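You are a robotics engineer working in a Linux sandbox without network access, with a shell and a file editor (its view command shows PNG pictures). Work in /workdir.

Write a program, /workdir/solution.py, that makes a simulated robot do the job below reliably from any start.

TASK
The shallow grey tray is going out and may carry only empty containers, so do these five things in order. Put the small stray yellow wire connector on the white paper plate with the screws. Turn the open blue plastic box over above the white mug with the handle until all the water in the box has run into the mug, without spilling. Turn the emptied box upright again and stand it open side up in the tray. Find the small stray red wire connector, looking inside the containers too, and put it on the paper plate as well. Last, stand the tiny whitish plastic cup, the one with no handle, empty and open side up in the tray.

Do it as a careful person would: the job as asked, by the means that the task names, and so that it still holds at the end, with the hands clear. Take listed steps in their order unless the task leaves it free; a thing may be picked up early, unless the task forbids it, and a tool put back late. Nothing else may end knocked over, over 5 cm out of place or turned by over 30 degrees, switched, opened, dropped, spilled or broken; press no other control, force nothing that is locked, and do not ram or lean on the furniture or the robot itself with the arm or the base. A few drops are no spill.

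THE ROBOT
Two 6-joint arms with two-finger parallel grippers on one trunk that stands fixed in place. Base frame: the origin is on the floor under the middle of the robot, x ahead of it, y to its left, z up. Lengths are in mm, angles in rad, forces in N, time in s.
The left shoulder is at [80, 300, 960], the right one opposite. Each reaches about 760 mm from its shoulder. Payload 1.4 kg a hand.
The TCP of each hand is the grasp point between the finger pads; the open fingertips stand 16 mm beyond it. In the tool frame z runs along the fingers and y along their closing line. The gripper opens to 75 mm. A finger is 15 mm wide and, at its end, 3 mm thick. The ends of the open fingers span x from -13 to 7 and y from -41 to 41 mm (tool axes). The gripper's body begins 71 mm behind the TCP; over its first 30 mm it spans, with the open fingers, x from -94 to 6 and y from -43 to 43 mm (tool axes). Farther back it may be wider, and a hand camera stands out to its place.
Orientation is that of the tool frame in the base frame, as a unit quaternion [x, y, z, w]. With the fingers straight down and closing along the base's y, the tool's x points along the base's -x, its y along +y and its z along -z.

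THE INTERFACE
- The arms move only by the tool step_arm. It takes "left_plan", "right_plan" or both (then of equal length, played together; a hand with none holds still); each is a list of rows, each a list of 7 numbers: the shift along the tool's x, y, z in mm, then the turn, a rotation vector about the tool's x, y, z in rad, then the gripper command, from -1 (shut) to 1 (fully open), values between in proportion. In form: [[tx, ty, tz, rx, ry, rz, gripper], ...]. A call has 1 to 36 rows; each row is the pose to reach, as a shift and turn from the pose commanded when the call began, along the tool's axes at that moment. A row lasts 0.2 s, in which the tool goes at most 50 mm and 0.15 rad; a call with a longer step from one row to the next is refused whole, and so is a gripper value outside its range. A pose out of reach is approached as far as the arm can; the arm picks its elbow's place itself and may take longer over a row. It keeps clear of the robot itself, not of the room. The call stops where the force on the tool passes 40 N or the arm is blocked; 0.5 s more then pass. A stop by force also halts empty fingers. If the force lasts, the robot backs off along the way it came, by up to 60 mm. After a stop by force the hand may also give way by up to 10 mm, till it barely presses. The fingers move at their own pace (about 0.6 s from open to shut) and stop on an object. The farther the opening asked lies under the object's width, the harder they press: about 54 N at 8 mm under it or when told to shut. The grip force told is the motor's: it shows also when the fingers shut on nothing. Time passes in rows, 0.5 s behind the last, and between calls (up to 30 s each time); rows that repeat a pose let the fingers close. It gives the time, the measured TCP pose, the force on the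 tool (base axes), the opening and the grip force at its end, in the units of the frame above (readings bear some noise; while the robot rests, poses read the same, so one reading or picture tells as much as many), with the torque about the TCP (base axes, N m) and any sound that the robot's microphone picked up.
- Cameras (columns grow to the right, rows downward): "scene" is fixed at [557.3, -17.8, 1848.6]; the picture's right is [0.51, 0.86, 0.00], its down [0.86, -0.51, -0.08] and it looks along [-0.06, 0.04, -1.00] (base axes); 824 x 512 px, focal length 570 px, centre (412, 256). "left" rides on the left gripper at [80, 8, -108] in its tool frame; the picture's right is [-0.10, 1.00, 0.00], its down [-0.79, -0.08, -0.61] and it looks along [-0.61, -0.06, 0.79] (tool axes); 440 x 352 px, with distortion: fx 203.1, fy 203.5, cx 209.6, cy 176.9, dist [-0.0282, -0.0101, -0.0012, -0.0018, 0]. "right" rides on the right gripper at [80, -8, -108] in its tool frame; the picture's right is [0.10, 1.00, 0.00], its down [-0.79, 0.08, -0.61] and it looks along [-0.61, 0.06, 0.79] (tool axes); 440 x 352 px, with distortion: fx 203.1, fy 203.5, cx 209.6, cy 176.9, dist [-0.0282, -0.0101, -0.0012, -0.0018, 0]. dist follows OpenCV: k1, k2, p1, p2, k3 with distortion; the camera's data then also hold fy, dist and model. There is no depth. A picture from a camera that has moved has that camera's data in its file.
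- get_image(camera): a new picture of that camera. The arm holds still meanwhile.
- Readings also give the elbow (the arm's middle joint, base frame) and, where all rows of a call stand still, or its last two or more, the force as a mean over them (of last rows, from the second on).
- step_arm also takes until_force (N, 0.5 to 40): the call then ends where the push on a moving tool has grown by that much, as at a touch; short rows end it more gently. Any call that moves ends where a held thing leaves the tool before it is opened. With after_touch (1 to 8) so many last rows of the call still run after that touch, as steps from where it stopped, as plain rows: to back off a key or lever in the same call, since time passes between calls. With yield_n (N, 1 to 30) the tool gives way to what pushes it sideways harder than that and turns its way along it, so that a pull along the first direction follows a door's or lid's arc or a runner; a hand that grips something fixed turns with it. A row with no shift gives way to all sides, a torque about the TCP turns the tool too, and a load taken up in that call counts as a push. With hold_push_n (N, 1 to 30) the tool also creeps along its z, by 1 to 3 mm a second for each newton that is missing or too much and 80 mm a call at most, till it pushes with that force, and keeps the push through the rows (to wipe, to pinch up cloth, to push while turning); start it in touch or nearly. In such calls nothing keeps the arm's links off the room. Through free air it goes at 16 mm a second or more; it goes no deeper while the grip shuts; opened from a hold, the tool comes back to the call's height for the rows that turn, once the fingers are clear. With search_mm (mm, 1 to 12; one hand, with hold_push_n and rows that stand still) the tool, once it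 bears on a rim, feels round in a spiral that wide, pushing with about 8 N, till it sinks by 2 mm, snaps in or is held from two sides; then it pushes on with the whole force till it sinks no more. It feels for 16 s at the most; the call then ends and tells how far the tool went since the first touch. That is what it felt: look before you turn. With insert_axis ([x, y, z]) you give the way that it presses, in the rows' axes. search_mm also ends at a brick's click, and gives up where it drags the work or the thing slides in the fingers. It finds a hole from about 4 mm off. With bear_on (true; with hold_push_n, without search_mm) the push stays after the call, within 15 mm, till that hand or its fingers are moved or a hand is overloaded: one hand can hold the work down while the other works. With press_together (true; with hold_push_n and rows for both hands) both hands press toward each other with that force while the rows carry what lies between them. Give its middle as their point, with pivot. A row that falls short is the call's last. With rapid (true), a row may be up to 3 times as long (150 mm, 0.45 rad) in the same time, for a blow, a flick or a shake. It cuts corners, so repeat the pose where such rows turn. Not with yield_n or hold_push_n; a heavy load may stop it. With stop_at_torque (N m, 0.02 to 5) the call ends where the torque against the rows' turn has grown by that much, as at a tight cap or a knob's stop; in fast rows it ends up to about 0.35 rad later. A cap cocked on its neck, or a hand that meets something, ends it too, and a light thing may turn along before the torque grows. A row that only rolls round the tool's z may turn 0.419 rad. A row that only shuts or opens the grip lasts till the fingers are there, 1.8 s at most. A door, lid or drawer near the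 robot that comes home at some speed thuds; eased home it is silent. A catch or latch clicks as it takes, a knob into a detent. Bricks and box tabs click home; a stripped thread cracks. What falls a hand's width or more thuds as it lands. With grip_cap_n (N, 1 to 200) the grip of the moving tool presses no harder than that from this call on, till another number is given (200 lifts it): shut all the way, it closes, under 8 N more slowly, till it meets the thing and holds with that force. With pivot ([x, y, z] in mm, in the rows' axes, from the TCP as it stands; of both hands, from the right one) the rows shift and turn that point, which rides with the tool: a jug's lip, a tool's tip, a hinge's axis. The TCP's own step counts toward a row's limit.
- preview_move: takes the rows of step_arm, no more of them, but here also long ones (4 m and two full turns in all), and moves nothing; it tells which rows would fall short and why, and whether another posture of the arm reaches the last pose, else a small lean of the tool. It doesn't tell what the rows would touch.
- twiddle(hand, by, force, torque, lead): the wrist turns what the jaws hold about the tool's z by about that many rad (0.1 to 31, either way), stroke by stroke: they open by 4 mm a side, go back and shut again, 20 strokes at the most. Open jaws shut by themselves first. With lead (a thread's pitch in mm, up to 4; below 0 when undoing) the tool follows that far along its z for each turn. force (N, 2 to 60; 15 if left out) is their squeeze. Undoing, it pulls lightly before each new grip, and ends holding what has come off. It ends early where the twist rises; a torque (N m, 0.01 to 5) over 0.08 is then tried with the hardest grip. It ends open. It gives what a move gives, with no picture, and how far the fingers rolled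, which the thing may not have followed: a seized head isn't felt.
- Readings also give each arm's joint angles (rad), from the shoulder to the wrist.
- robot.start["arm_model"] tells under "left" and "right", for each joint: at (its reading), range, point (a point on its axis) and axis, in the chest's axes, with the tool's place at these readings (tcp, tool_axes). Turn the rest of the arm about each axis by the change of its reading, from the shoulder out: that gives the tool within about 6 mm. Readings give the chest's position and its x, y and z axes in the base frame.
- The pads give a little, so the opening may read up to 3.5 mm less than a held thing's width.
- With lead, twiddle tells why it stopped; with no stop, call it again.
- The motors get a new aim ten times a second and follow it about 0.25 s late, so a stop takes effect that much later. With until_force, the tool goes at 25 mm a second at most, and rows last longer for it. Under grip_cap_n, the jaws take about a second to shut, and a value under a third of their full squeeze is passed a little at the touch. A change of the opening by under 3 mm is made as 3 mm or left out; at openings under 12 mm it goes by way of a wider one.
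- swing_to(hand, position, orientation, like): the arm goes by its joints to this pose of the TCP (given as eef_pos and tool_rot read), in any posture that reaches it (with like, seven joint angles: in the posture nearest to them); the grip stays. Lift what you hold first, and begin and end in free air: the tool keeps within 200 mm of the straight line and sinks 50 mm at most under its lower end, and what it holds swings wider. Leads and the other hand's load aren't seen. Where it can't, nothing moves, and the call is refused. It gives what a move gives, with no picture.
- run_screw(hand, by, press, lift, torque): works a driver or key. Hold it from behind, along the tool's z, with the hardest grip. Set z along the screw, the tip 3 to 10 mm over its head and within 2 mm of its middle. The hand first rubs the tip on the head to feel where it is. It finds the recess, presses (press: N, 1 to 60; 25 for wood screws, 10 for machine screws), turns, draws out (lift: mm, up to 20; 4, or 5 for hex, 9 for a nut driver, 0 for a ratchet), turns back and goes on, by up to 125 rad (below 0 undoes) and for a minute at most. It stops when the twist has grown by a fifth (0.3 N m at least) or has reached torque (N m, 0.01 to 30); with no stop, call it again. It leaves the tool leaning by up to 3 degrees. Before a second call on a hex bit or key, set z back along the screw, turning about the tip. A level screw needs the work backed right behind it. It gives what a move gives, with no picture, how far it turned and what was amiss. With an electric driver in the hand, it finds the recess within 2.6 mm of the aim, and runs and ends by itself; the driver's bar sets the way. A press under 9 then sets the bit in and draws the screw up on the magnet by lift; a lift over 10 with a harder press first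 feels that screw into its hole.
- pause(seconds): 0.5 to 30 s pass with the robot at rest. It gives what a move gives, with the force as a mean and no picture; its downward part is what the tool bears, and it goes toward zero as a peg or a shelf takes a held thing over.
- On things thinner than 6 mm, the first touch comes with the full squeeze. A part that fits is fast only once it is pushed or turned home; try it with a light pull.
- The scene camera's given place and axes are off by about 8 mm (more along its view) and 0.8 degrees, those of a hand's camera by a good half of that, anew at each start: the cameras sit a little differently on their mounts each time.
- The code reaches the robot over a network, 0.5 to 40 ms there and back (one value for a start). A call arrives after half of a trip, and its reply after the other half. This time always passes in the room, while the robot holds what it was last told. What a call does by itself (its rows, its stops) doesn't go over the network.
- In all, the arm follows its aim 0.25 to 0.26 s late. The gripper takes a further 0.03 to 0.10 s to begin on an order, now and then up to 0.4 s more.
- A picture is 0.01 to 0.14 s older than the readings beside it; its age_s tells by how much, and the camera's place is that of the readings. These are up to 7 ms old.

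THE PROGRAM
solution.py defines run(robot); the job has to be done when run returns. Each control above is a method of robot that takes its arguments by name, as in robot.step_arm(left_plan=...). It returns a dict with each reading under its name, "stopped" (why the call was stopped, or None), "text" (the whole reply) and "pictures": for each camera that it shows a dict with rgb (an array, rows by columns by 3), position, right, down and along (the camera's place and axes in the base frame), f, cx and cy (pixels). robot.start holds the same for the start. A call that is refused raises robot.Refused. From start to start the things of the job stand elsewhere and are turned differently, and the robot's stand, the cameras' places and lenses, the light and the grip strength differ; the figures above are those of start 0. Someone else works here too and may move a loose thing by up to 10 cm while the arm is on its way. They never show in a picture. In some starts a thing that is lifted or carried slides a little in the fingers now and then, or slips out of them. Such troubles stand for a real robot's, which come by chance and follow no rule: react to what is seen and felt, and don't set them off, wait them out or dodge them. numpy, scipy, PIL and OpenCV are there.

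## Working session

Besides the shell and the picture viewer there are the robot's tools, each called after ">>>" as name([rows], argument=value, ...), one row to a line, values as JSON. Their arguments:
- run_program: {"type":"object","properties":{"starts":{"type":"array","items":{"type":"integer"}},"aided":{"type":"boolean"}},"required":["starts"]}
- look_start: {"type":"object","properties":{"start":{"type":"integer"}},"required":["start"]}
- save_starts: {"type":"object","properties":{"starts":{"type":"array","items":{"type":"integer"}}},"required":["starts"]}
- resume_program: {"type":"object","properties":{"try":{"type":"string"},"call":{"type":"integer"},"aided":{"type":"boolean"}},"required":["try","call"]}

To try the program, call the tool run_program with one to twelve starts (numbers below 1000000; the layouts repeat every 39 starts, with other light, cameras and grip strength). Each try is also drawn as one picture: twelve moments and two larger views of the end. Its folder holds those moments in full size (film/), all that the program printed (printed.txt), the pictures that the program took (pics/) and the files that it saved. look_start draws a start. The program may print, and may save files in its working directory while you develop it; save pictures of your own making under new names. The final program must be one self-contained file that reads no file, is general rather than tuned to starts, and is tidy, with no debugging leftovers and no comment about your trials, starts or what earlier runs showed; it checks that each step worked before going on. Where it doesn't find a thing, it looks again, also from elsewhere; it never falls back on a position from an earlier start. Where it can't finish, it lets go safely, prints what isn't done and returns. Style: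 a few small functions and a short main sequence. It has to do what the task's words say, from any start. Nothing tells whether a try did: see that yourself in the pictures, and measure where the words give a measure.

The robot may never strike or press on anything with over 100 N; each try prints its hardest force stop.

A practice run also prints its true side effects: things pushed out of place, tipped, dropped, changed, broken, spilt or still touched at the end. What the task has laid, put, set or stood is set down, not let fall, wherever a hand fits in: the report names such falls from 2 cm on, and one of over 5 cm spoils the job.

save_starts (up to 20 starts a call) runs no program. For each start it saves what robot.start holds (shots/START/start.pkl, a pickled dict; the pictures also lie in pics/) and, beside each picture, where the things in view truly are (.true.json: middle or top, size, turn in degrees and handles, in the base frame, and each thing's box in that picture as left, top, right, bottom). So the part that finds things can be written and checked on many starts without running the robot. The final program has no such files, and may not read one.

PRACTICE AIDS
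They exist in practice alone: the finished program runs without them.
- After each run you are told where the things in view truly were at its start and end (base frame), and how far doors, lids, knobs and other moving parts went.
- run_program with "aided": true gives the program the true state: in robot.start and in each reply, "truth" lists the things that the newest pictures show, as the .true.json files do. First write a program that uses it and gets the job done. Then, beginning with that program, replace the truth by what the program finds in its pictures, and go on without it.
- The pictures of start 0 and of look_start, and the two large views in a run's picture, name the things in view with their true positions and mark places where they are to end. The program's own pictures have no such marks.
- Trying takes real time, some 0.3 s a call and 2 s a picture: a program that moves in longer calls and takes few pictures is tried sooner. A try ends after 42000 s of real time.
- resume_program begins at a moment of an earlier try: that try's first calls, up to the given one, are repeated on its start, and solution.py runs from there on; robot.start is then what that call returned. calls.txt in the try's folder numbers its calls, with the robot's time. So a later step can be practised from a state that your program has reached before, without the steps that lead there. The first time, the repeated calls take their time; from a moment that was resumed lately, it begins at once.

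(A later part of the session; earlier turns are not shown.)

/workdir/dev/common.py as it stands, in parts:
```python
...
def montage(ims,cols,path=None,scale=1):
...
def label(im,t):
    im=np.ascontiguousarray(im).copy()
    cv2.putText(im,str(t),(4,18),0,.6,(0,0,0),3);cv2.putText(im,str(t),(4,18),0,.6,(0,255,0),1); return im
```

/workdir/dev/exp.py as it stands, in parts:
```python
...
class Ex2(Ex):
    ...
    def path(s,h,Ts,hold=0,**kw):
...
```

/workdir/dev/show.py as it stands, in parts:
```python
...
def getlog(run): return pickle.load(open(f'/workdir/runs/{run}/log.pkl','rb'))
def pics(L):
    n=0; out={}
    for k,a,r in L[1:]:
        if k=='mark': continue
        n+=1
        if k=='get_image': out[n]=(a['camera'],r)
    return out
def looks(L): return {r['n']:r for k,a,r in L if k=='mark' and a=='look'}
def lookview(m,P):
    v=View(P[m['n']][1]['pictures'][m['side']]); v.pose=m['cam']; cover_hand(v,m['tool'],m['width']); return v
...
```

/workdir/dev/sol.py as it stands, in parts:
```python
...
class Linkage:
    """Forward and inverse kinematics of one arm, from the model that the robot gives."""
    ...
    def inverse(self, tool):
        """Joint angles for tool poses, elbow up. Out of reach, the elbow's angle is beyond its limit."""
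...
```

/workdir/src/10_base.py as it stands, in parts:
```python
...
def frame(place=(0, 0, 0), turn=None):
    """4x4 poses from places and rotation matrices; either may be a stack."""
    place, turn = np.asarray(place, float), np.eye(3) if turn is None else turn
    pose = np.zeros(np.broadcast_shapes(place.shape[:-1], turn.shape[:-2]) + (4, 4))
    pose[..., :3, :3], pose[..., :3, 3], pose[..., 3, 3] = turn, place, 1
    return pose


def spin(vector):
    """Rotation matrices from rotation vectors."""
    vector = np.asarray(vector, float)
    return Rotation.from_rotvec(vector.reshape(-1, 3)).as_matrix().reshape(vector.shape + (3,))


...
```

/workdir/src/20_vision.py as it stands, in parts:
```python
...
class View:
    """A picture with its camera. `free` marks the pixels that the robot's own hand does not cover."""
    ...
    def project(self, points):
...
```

View /workdir/runs/009_start1/film.png

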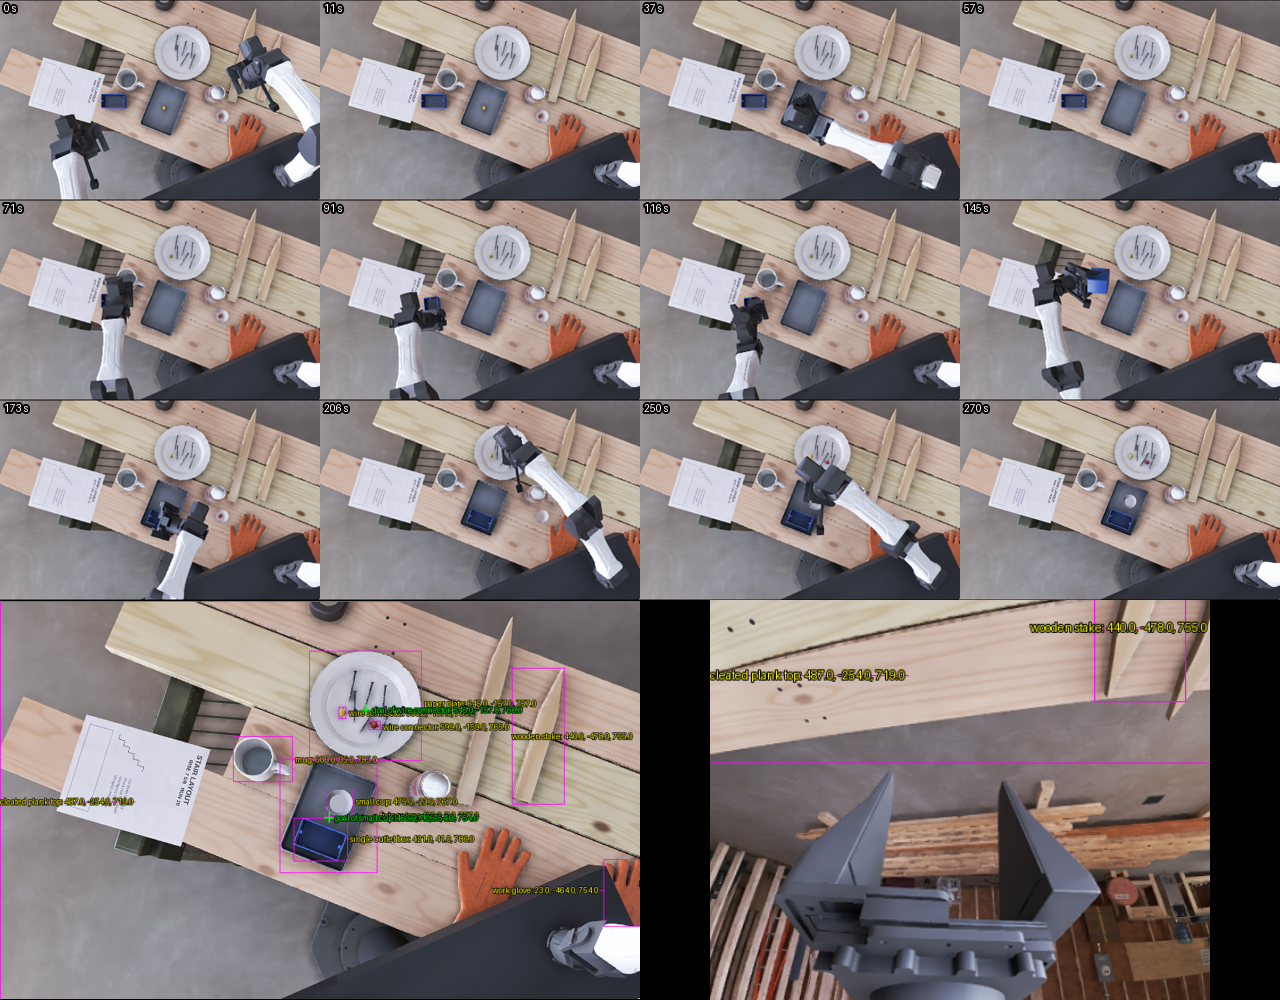

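```bash
cd /workdir/dev; cat > lag.py <<'E'
from show import *
from scipy.spatial.transform import Rotation as Ro
def series(run,side):
    L=getlog(run); st=L[0][2]; link=Linkage(st,side)
    rd=lambda r: frame(r[side+'_eef_pos'],Ro.from_quat(r[side+'_tool_rot']).as_matrix())
    cmd=rd(st); out=[]; n=0; q0=link.inverse(cmd); qc0=q0
    for k,a,r in L[1:]:
        if k=='mark': continue
        n+=1
        if k=='step_arm' and side+'_plan' in a:
            rows=np.array(a[side+'_plan']); path=link.inverse(cmd@frame(rows[:,:3],spin(rows[:,3:6]))); cmd=cmd@frame(rows[-1,:3],spin(rows[-1,3:6])); q=link.inverse(rd(r))
            out.append(dict(n=n,rows=len(rows),path=np.r_[[qc0],path],qc=path[-1],q=q,q0=q0,qc0=qc0,tool=rd(r))); q0=q; qc0=path[-1]
    return out
if __name__=='__main__':
    np.set_printoptions(precision=2,suppress=True,linewidth=200,formatter={'float':lambda x:'%6.2f'%x})
    for s in series(sys.argv[1],sys.argv[2]):
        if int(sys.argv[3])<=s['n']<=int(sys.argv[4]): print('%3d %2d'%(s['n'],s['rows']),'dcmd',np.degrees(s['qc']-s['qc0']).clip(-9,9),'dq',np.degrees(s['q']-s['q0']).clip(-9,9),'lag',np.degrees(s['qc']-s['q']))
E
python3 lag.py 009_start1 right 13 32;  python3 lag.py 009_start1 right 104 113; python3 lag.py 009_start1 left 34 68
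```

```text
 13 27 dcmd [  9.00   9.00   9.00  -9.00   9.00   9.00] dq [  9.00   9.00   9.00  -9.00   9.00   9.00] lag [  0.28   0.54   0.13  -0.19   0.52   0.33]
 15  7 dcmd [  0.55   4.02  -0.34  -4.09  -1.27   1.51] dq [  0.60   3.96  -0.05  -3.86  -0.71   1.41] lag [  0.23   0.60  -0.15  -0.42  -0.05   0.44]
 17  6 dcmd [  0.03   2.89   1.83  -4.37  -0.08   0.13] dq [ -0.02   2.82   1.38  -4.70   0.01   0.11] lag [  0.27   0.67   0.29  -0.09  -0.14   0.46]
 18  2 dcmd [  0.06   0.07   0.05   1.17  -0.09   0.04] dq [  0.19   0.10  -0.14   1.08   0.05   0.29] lag [  0.14   0.64   0.49  -0.01  -0.27   0.20]
 19  2 dcmd [ -0.47  -0.22   0.19  -1.60  -0.14  -1.02] dq [ -0.18  -0.02   0.24  -0.92  -0.24  -0.75] lag [ -0.15   0.44   0.44  -0.69  -0.17  -0.06]
 20  3 dcmd [  0.00  -0.00   0.00   0.00   0.00   0.00] dq [ -0.03   0.02   0.15  -0.31   0.03   0.18] lag [ -0.12   0.42   0.29  -0.38  -0.20  -0.24]
 21  9 dcmd [  0.01  -7.80  -4.98   9.00   0.46   0.27] dq [ -0.14  -6.19  -4.68   9.00  -0.08   0.09] lag [  0.03  -1.20  -0.01  -0.13   0.34  -0.06]
 23 13 dcmd [ -9.00   9.00  -9.00   7.53  -9.00  -9.00] dq [ -9.00   9.00  -9.00   7.62  -9.00  -9.00] lag [ -0.21   0.87  -0.36  -0.22  -0.35  -0.19]
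 25  9 dcmd [ -0.69   5.00   5.48  -7.72  -0.51  -0.33] dq [ -0.69   4.94   5.19  -7.64  -0.61   0.04] lag [ -0.21   0.93  -0.06  -0.31  -0.24  -0.56]
 26  2 dcmd [ -0.01   0.15  -1.57   0.04   0.68  -0.38] dq [ -0.00   0.29  -1.03  -0.14   0.29  -0.39] lag [ -0.22   0.80  -0.61  -0.13   0.15  -0.55]
 27  2 dcmd [ -0.02  -0.99   1.14   0.96  -0.78   0.04] dq [ -0.11  -0.07   0.69   0.47  -0.68  -0.18] lag [ -0.13  -0.12  -0.15   0.36   0.06  -0.32]
 29  5 dcmd [ -0.24   1.93   0.56  -3.45  -0.54  -0.56] dq [ -0.06   1.19  -0.08  -2.56  -0.22  -0.66] lag [ -0.31   0.61   0.49  -0.54  -0.27  -0.22]
 30  3 dcmd [ -0.00   0.00   0.00   0.00   0.00  -0.00] dq [ -0.03  -0.03   0.15  -0.12  -0.02  -0.02] lag [ -0.29   0.64   0.34  -0.42  -0.25  -0.20]
 31  9 dcmd [  0.51  -5.43  -7.27   9.00   1.21   1.18] dq [  0.17  -3.73  -7.36   9.00   0.62   0.84] lag [  0.05  -1.06   0.43  -0.21   0.34   0.14]
 32 26 dcmd [ -9.00  -9.00   9.00   9.00  -2.70  -3.56] dq [ -9.00  -9.00   9.00   9.00  -2.43  -3.44] lag [ -0.11  -0.75   0.36   0.42   0.08   0.02]
104 25 dcmd [  1.26   9.00  -9.00   9.00   9.00   9.00] dq [  1.33   9.00  -9.00   9.00   9.00   9.00] lag [  0.09   1.07  -0.16  -0.00   0.44   0.38]
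106  8 dcmd [  0.16   2.77   7.12  -9.00  -0.74  -0.18] dq [  0.13   3.24   6.92  -9.00  -0.18   0.21] lag [  0.12   0.60   0.04  -0.24  -0.12  -0.00]
107  2 dcmd [  0.05  -1.37   0.02  -0.16   0.30  -0.83] dq [  0.06  -0.31   0.90  -0.95   0.07  -0.46] lag [  0.11  -0.46  -0.84   0.56   0.11  -0.37]
108  2 dcmd [ -0.11  -0.02  -1.79   1.67  -0.16   1.00] dq [ -0.16  -0.13  -2.48   2.00  -0.20   0.31] lag [  0.16  -0.35  -0.15   0.23   0.14   0.31]
110  6 dcmd [  0.27   1.81   3.98  -4.44   0.75  -0.49] dq [  0.21   0.67   3.41  -3.77   0.40  -0.09] lag [  0.22   0.80   0.42  -0.44   0.49  -0.09]
111  3 dcmd [  0.00   0.00   0.00  -0.00   0.00  -0.00] dq [  0.15   0.27  -0.18   0.15   0.31   0.00] lag [  0.07   0.52   0.60  -0.60   0.18  -0.09]
112  9 dcmd [  0.05  -4.79  -8.52   9.00   0.06   0.57] dq [ -0.04  -3.00  -8.31   9.00   0.03   0.36] lag [  0.16  -1.27   0.39  -0.13   0.22   0.12]
113 24 dcmd [ -9.00  -9.00   9.00   9.00  -9.00  -9.00] dq [ -9.00  -9.00   9.00   9.00  -9.00  -9.00] lag [ -0.27  -0.90   0.65  -0.03  -0.17  -0.21]
 34 23 dcmd [  9.00   9.00  -1.12  -9.00  -0.53  -5.79] dq [  9.00   9.00  -2.11  -9.00  -0.32  -5.35] lag [  0.27   0.65   0.36  -0.34  -0.10  -0.26]
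 36  7 dcmd [  0.69   1.75   5.91  -6.69  -0.35   1.58] dq [  0.68   1.67   5.97  -6.64  -0.17   1.02] lag [  0.27   0.72   0.30  -0.39  -0.28   0.30]
 37  2 dcmd [  0.01   0.09  -1.80  -0.01  -0.17  -0.96] dq [  0.12   0.38  -1.16  -0.30  -0.06  -0.41] lag [  0.16   0.44  -0.33  -0.09  -0.39  -0.25]
 38  2 dcmd [ -0.45  -1.28   1.03   1.14  -0.10   0.96] dq [ -0.21  -0.08   0.73   0.51  -0.18   0.50] lag [ -0.08  -0.76  -0.03   0.54  -0.30   0.21]
 40  6 dcmd [ -0.30   3.23   2.27  -6.17  -0.61  -2.28] dq [ -0.14   1.79   1.96  -5.28  -0.50  -1.64] lag [ -0.24   0.67   0.27  -0.35  -0.41  -0.43]
 41  2 dcmd [ -0.15   0.44   0.32  -0.07  -0.10   0.87] dq [ -0.11   0.33   0.68  -0.58  -0.37   0.23] lag [ -0.28   0.78  -0.08   0.16  -0.13   0.22]
 42  2 dcmd [ -0.04   0.12  -1.21   1.35   0.88  -0.74] dq [ -0.16  -0.01  -0.37   0.79   0.31  -0.33] lag [ -0.17   0.91  -0.93   0.72   0.43  -0.19]
 43  3 dcmd [ -0.00  -0.00   0.00  -0.00   0.00  -0.00] dq [  0.01   0.04  -0.10   0.09   0.06  -0.23] lag [ -0.18   0.87  -0.83   0.63   0.37   0.04]
 44  9 dcmd [  0.44  -5.54  -7.29   9.00   0.07   0.23] dq [  0.18  -3.79  -6.46   9.00   0.05   0.22] lag [  0.08  -0.88  -1.66   0.56   0.39   0.06]
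 46 34 dcmd [ -9.00  -0.95  -2.59   9.00  -9.00  -9.00] dq [ -9.00  -0.94  -3.59   9.00  -9.00  -9.00] lag [ -0.32  -0.90  -0.66   0.01  -0.41  -0.39]
 48  8 dcmd [ -0.28   3.78   8.95  -9.00  -0.46  -0.74] dq [ -0.20   2.03   8.82  -9.00  -0.24  -0.58] lag [ -0.40   0.85  -0.53  -0.03  -0.63  -0.55]
 49  2 dcmd [ -0.10   0.64  -1.35   1.56  -0.21  -0.18] dq [ -0.22   0.76  -0.47   1.21  -0.39  -0.15] lag [ -0.27   0.73  -1.41   0.33  -0.44  -0.58]
 50  2 dcmd [  0.46  -0.91   0.02  -1.36   0.78  -0.02] dq [  0.21   0.06  -0.76  -0.70   0.39  -0.31] lag [ -0.02  -0.24  -0.63  -0.33  -0.05  -0.29]
 52  6 dcmd [ -0.27   1.22   3.47  -2.62  -1.10   1.46] dq [ -0.20   0.56   2.74  -2.43  -0.80   0.85] lag [ -0.09   0.42   0.10  -0.52  -0.35   0.32]
 53  3 dcmd [ -0.00   0.00   0.00   0.00   0.00  -0.00] dq [  0.03  -0.06   0.12  -0.16   0.08   0.05] lag [ -0.12   0.48  -0.02  -0.36  -0.42   0.27]
 54  9 dcmd [ -0.17  -5.21  -8.75   9.00   0.31  -0.34] dq [ -0.08  -4.15  -7.95   9.00  -0.10  -0.04] lag [ -0.20  -0.57  -0.82   0.45  -0.02  -0.03]
 55 31 dcmd [ -9.00  -9.00   3.18  -3.92   9.00   9.00] dq [ -9.00  -9.00   2.22  -3.47   9.00   9.00] lag [ -0.22  -0.81   0.14  -0.01   0.30   0.49]
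 57 20 dcmd [  9.00   9.00   9.00  -9.00  -3.61  -5.39] dq [  9.00   8.37   9.00  -9.00  -3.00  -4.61] lag [  0.18   0.40  -0.16  -0.22  -0.32  -0.30]
 59  6 dcmd [  0.42   3.35   1.27  -3.87   1.39   1.18] dq [  0.42   2.99   1.02  -3.62   0.79   0.44] lag [  0.18   0.76   0.09  -0.47   0.29   0.45]
 60  2 dcmd [ -0.06   0.37  -1.46  -0.22   0.00  -0.13] dq [ -0.01   0.25  -0.78  -0.25   0.21   0.10] lag [  0.14   0.88  -0.59  -0.44   0.08   0.22]
 61  2 dcmd [  0.02   0.12   1.00   0.18  -0.81  -0.78] dq [  0.06   0.12   0.78  -0.41  -0.28  -0.30] lag [  0.10   0.88  -0.37   0.15  -0.46  -0.25]
 63  7 dcmd [  0.13   7.60   1.06  -9.00   1.10   1.43] dq [  0.10   7.71   0.76  -9.00   0.51   0.86] lag [  0.13   0.77  -0.08   0.05   0.13   0.32]
 64  2 dcmd [ -0.09  -0.21   0.28  -0.02  -0.20  -0.96] dq [ -0.14  -0.06   0.11   0.08  -0.37  -0.33] lag [  0.18   0.62   0.10  -0.06   0.31  -0.31]
 65  2 dcmd [  0.20   0.21   0.17  -0.10   0.51   0.90] dq [  0.24   0.11   0.11   0.08   0.75   0.27] lag [  0.14   0.72   0.15  -0.24   0.07   0.32]
 66  3 dcmd [  0.00  -0.00  -0.00   0.00   0.00   0.00] dq [  0.01   0.03   0.12  -0.17   0.01   0.26] lag [  0.13   0.70   0.03  -0.07   0.06   0.05]
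 67  9 dcmd [  0.04  -9.00  -3.82   9.00   0.07  -0.20] dq [  0.05  -9.00  -2.93   9.00   0.02  -0.25] lag [  0.12  -1.15  -0.86  -0.12   0.10   0.11]
```

```bash
cd /workdir/dev; cat > t.py <<'E'
from lag import *
np.set_printoptions(precision=2,suppress=True,linewidth=200,formatter={'float':lambda x:'%6.2f'%x})
X=[];Y=[];big=[];small=[]
for run in('009_start1','009_start4','009_start11','008_start0'):
  for side in('left','right'):
    st=np.zeros(6); prev=np.zeros(6); pl=np.zeros(6); rows=[]
    for s in series(run,side):
        for d in np.degrees(np.diff(s['path'],axis=0)): st=np.clip(st+d/np.array([.2,.7,.3,.35,.3,.3]),-1,1)
        lag=np.degrees(s['qc']-s['q']); (big if s['rows']>4 else small).append((st-prev,lag-pl,run,side,s['n'])); prev=st.copy(); pl=lag
for nm,D in(('big',big),('small',small)):
    X=np.array([d[0] for d in D]); Y=np.array([d[1] for d in D]); A=np.linalg.lstsq(X,Y,rcond=None)[0]; print(nm,len(X)); print(A.T); print('res',(Y-X@A).std(0),'diag',(Y-X*np.diag(A)).std(0),'now',(Y-X*np.degrees(LAG)).std(0))
for run in('009_start1','009_start4','009_start11','008_start0'):
  for side in('left','right'):
    D=[d for d in big+small if d[2]==run and d[3]==side]; X=np.array([d[0] for d in D]); Y=np.array([d[1] for d in D]); print(run,side,(X*Y).sum(0)/(X*X).sum(0))
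E
python3 t.py; grep -h slide ../runs/009_start{4,11}/trace.txt | awk '{printf "%s %s %s %s; ", $1,$4,$5,$6}'; grep -E "gauge|check|PICK|fingers \(0" ../runs/009_start11/trace.txt | cut -c1-70 | paste - - 
```

```text
big 200
[[  0.18   0.01  -0.01  -0.02   0.01  -0.00]
 [ -0.06   0.70  -0.01  -0.02   0.05   0.01]
 [ -0.02  -0.06   0.29  -0.10  -0.06  -0.06]
 [ -0.02   0.10  -0.04   0.32   0.06   0.04]
 [  0.05   0.04   0.03   0.04   0.31  -0.03]
 [  0.02  -0.04   0.03  -0.05  -0.02   0.31]]
res [  0.13   0.36   0.51   0.57   0.35   0.27] diag [  0.13   0.37   0.53   0.58   0.36   0.28] now [  0.14   0.45   0.54   0.61   0.36   0.30]
small 107
[[  0.12  -0.00   0.00   0.00   0.01   0.01]
 [  0.00   0.63   0.03  -0.01  -0.01  -0.01]
 [ -0.01   0.01   0.26  -0.03   0.02   0.03]
 [  0.01   0.00   0.04   0.25   0.06  -0.01]
 [ -0.02  -0.00   0.02   0.00   0.24   0.02]
 [  0.01  -0.00  -0.00   0.01  -0.01   0.26]]
res [  0.09   0.41   0.32   0.45   0.49   0.25] diag [  0.09   0.41   0.33   0.46   0.49   0.25] now [  0.10   0.42   0.38   0.50   0.49   0.29]
009_start1 left [  0.18   0.71   0.30   0.25   0.33   0.28]
009_start1 right [  0.17   0.65   0.25   0.25   0.22   0.23]
009_start4 left [  0.18   0.61   0.52   0.38   0.51   0.39]
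009_start4 right [  0.16   0.68   0.31   0.18   0.25   0.29]
009_start11 left [  0.20   0.84   0.33   0.18   0.31   0.34]
009_start11 right [  0.15   0.72   0.31   0.35   0.29   0.30]
008_start0 left [  0.18   0.77   0.40   0.29   0.47   0.32]
008_start0 right [  0.16   0.61   0.31   0.31   0.22   0.27]
17 (-1.6 -0.4 -0.9); 19 (-0.8 0.0 0.8); 21 (-0.7 -1.2 -2.3); 27 (-0.7 -0.3 1.0); 29 (2.3 1.3 2.5); 31 (-1.2 -1.5 -6.4); 36 (0.2 0.3 0.9); 38 (-0.7 -0.2 0.3); 40 (-3.4 1.4 -4.6); 46 (-0.5 -0.9 2.2); 61 (-0.4 -0.3 -0.5); 63 (-0.0 0.1 -0.2); 65 (-0.3 1.6 -1.2); 72 (1.3 0.4 0.6); 75 (0.4 0.4 0.0); 77 (0.8 -0.2 0.8); 81 (-0.7 -0.1 0.6); 83 (1.7 0.3 1.1); 85 (-4.7 -0.3 -7.2); 91 (0.8 0.4 0.1); 95 (-4.3 -3.2 -1.5); 97 (3.2 2.4 1.6); 102 (0.1 -0.6 -0.8); 104 (-2.3 0.5 5.3); 106 (-1.3 -1.4 -2.8); 17 (-0.8 0.6 0.3); 21 (2.6 3.2 2.2); 23 (-2.2 -2.6 -7.1); 27 (0.4 -0.7 0.2); 29 (-0.3 0.8 0.4); 31 (-2.6 0.8 -7.7); 38 (0.2 -1.5 0.2); 40 (-0.3 0.3 0.5); 42 (-4.0 -0.0 -9.3); 46 (-0.4 0.5 -1.0); 60 (-0.1 0.3 0.6); 62 (1.6 0.2 2.1); 64 (-1.6 1.6 -4.0); 71 (-0.4 0.7 0.6); 75 (1.2 2.0 3.1); 77 (-1.9 -1.1 -3.7); 83 (-0.6 0.1 -3.6); 85 (-0.4 -0.4 2.3); 87 (-1.4 0.4 -6.1); 92 (-0.2 -0.7 -0.1); 94 (0.1 0.1 -0.6); 96 (-0.2 -0.3 0.6); 102 (3.0 -0.2 1.3); 104 (-0.0 1.2 0.6); 106 (-0.3 0.5 -5.4); 12 11 PICK yellow right 1.6 (30 -36 0) open 25	14 24   check yellow 0.87 (2.1 0.0) 0.0 
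18 28   check yellow 0.87 (-0.7 0.0) 0.0 	22 35  fingers (0, 15) 10.8 21.4
26 42   check plate 0.39 (0.5 -0.6) 0.0 	28 44   check plate 0.38 (0.2 -0.6) 0.0 
33 55 PICK box left 2.3 (180 -50 0) open 75.0	35 63   check box 0.49 (0.7 -0.2) 0.1 
39 67   check box 0.50 (1.1 0.5) 0.5 	41 71  fingers (0, 200) 56.5 55.7
43 73   gauge 0.59 (-2.0 -1.0 -1.3) (0.8 -3.7 -0.7) tilt 2	45 78   gauge 0.62 (0.5 0.8 0.3) (-1.0 0.8 0.2) tilt 0
45 78   check mug 0.48 (1.6 1.0) 0.0 	48 85   gauge 0.64 (-0.5 -0.7 -0.1) (1.2 -0.7 0.2) tilt 29
50 91   gauge 0.55 (6.5 0.9 1.6) (-0.7 9.0 0.1) tilt 62	52 97   gauge 0.61 (-2.4 0.4 4.4) (-1.1 -4.7 -0.4) tilt 83
54 103   gauge 0.65 (-4.0 -0.7 -2.0) (0.4 -5.9 0.2) tilt 112	57 112   gauge 0.61 (-0.7 0.2 0.0) (-0.1 -1.1 -0.2) tilt 1
59 116   gauge 0.52 (6.9 1.1 5.9) (-1.3 2.9 0.3) tilt 3	59 116   check tray 0.53 (0.2 0.2) -0.0 
61 118   gauge 0.63 (-2.6 -1.0 1.8) (0.2 -0.6 -0.9) tilt 1	61 118   check tray 0.48 (-0.1 0.0) -0.0 
66 129 PICK red right 5.1 (105 -36 0) open 25	68 138   check red 0.86 (3.5 -5.6) 0.0 
72 143   check red 0.87 (1.4 -2.1) 0.0 	76 149  fingers (0, 15) 14.4 15.5
80 159   check plate 0.39 (0.6 0.4) 0.0 	84 164   check plate 0.51 (-0.4 -0.2) 0.0 
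89 175 PICK cup right 0.4 (-0 -30 0) open 69	91 182   check cup 0.40 (-0.3 -0.1) 0.0 
93 185   check cup 0.35 (-0.7 -0.5) 0.0 	95 190  fingers (0, 5) 53.6 7.2
97 192   gauge 0.40 (-0.3 0.3 1.9) (0.6 0.2 1.5) tilt 0	99 198   gauge 0.46 (0.2 -0.8 -2.2) (1.3 -2.0 -0.2) tilt 2
99 198   check tray 0.54 (0.1 0.5) 0.5 	103 202   gauge 0.51 (-0.2 0.1 0.5) (0.0 -0.2 -0.9) tilt 1
103 202   check tray 0.40 (1.2 -0.7) -0.3 	
```

```bash
cd /workdir/dev; sed -i "s/if k=='mark' and a=='look'}/if k=='mark' and a in('gauge','look')}/" show.py; python3 show.py 009_start11 1 45 48 50 52 54 57 59 61; cp ../out/a.png ../out/b.png; python3 show.py 009_start4 1 24 28 43 80 101 103 98 73
```

```text
(no output)
```

View /workdir/out/b.png

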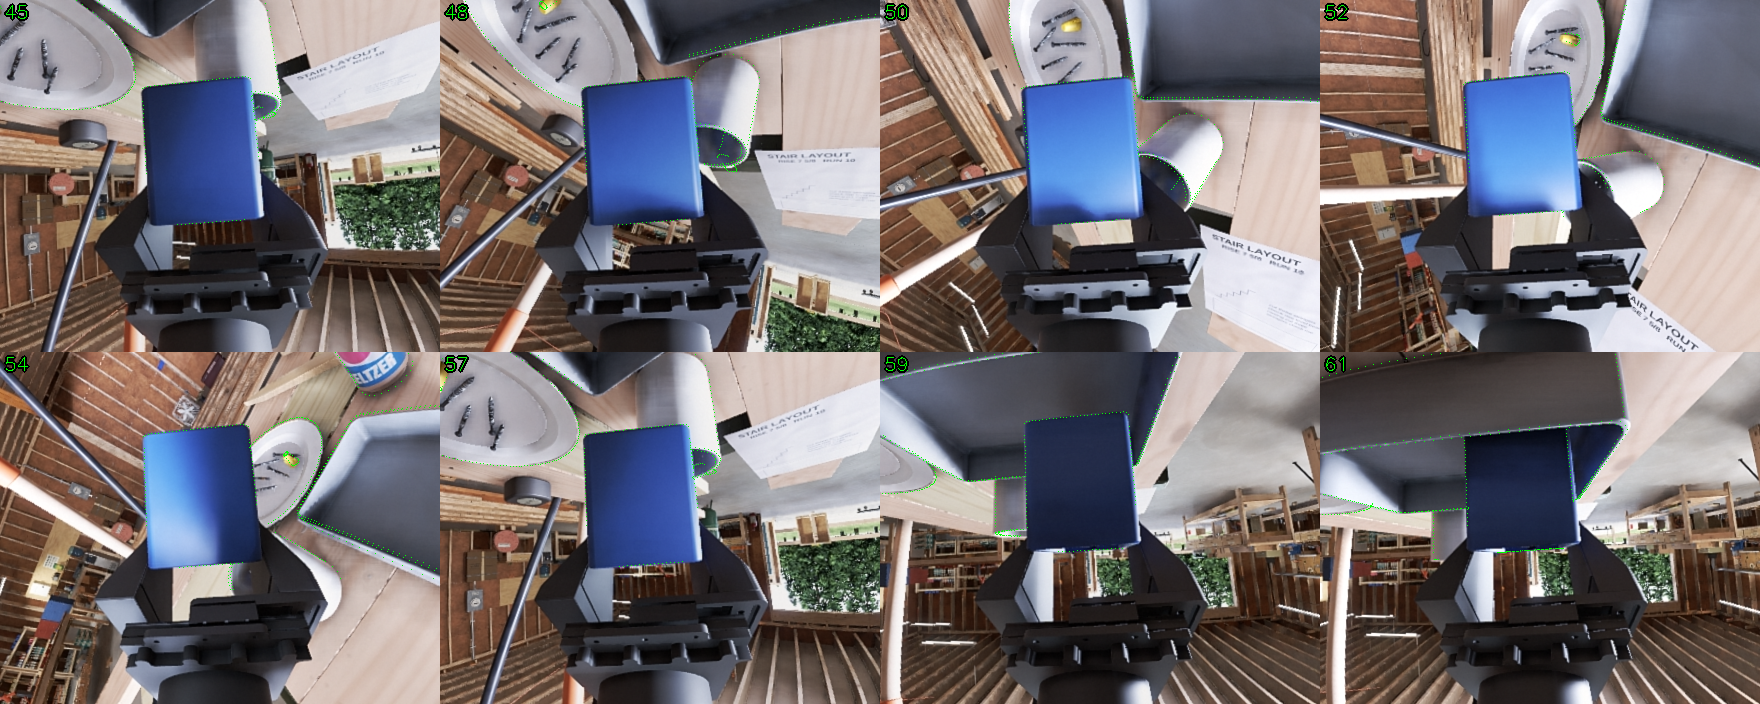

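View /workdir/out/a.png

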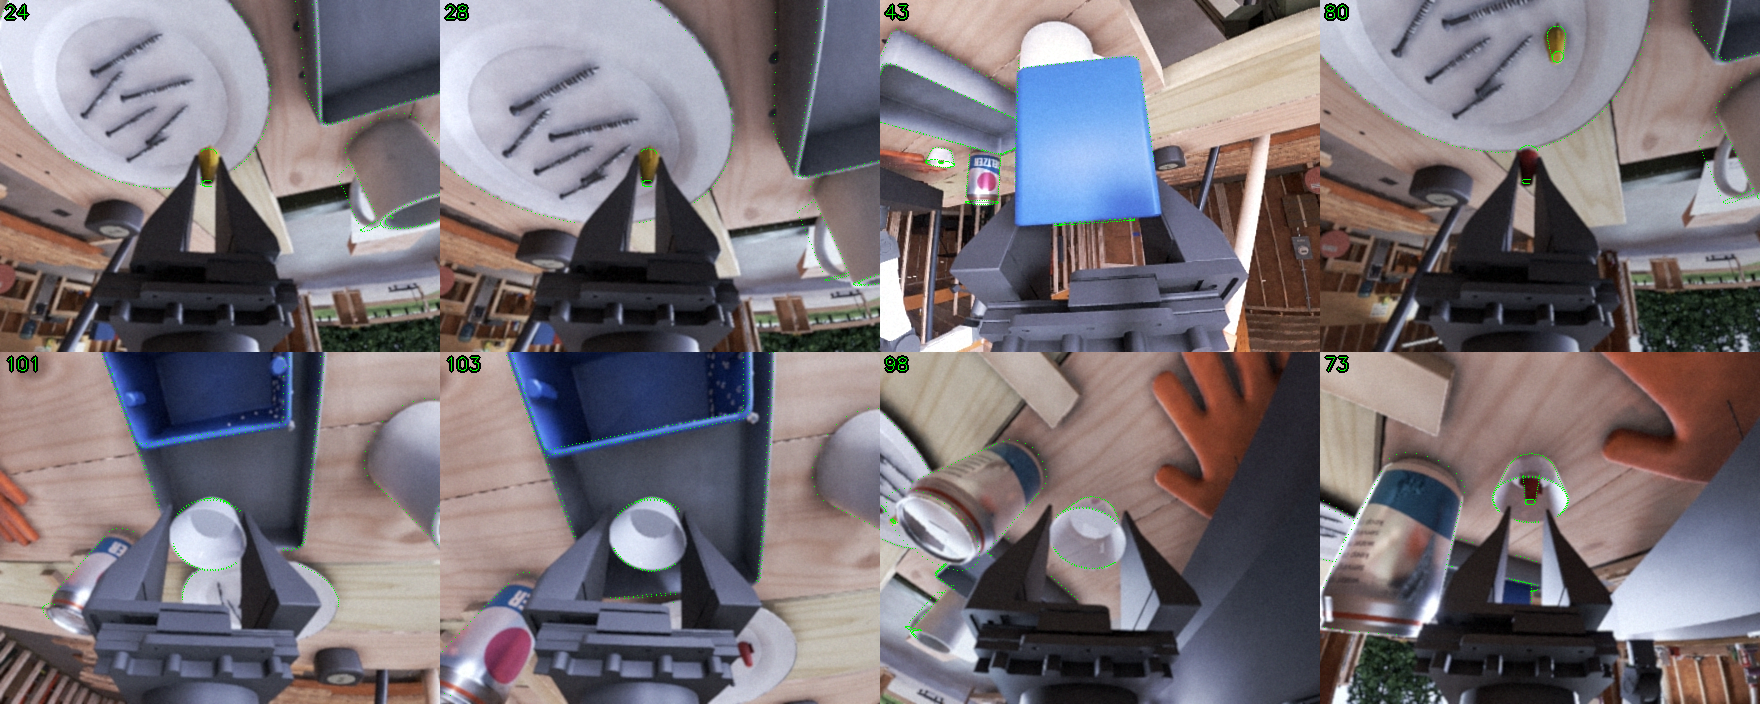

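```bash
cd /workdir/dev; cat > t.py <<'E'
from show import *
ims=[]
for run in('009_start4','009_start1','009_start11','008_start0'):
    L=getlog(run); P=pics(L); K=looks(L); got=[]
    for n,m in K.items():
        if 'box' in m['things'] and m['load']=='cup' and n in P:
            v=lookview(m,P); c=m['things']['box'][:3,3]+[0,0,50]; u=v.project(c)
            if 0<u[0]<440 and -20<u[1]<300: got.append((n,v,u))
    for n,v,u in got[-1:]: ims.append(label(cv2.resize(cv2.getRectSubPix(v.rgb,(280,170),(float(np.clip(u[0],140,300)),float(max(u[1],85)))),None,fx=3,fy=3,interpolation=cv2.INTER_CUBIC),run+' %d'%n))
    S=[r for k,a,r in L if k=='mark' and a=='survey']
    if S:
        v=View(P[S[-1]['n']][1]['pictures']['scene']); v.pose=S[-1]['cam']; u=v.project(S[-1]['things']['box'][:3,3]*.6+.4*S[-1]['things']['mug'][:3,3]+[0,0,50]); ims.append(label(cv2.resize(cv2.getRectSubPix(v.rgb,(168,102),tuple(map(float,u))),None,fx=5,fy=5,interpolation=cv2.INTER_CUBIC),run))
montage(ims,2,'../out/a.png'); L=getlog('009_start4'); print([x for x in L[-2][2]['truth'] if x['name'] in('mug','single outlet box')] if 'truth' in L[-2][2] else L[-1][2]['truth'][:4])
E
python3 t.py
```

```text
[{'name': 'wire connector', 'centre': [546.0, -105.0, 765.0], 'size': [16.0, 16.0, 26.0], 'yaw': 14.0, 'tilt': 0, 'foot_top_z': [752.0, 778.0]}, {'name': 'paper plate', 'centre': [574.0, -157.0, 757.0], 'size': [236.0, 236.0, 20.0], 'yaw': 135.0, 'tilt': 0, 'foot_top_z': [747.0, 767.0]}, {'name': 'single outlet box', 'centre': [351.0, 42.0, 786.0], 'size': [57.0, 95.0, 70.0], 'yaw': -44.0, 'tilt': 0, 'foot_top_z': [751.0, 821.0]}, {'name': 'mug', 'centre': [534.0, 111.0, 795.0], 'size': [116.0, 78.0, 95.0], 'yaw': 13.0, 'tilt': 0, 'foot_top_z': [747.0, 842.0], 'handles': [[587.0, 122.0, 803.0]]}]
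```

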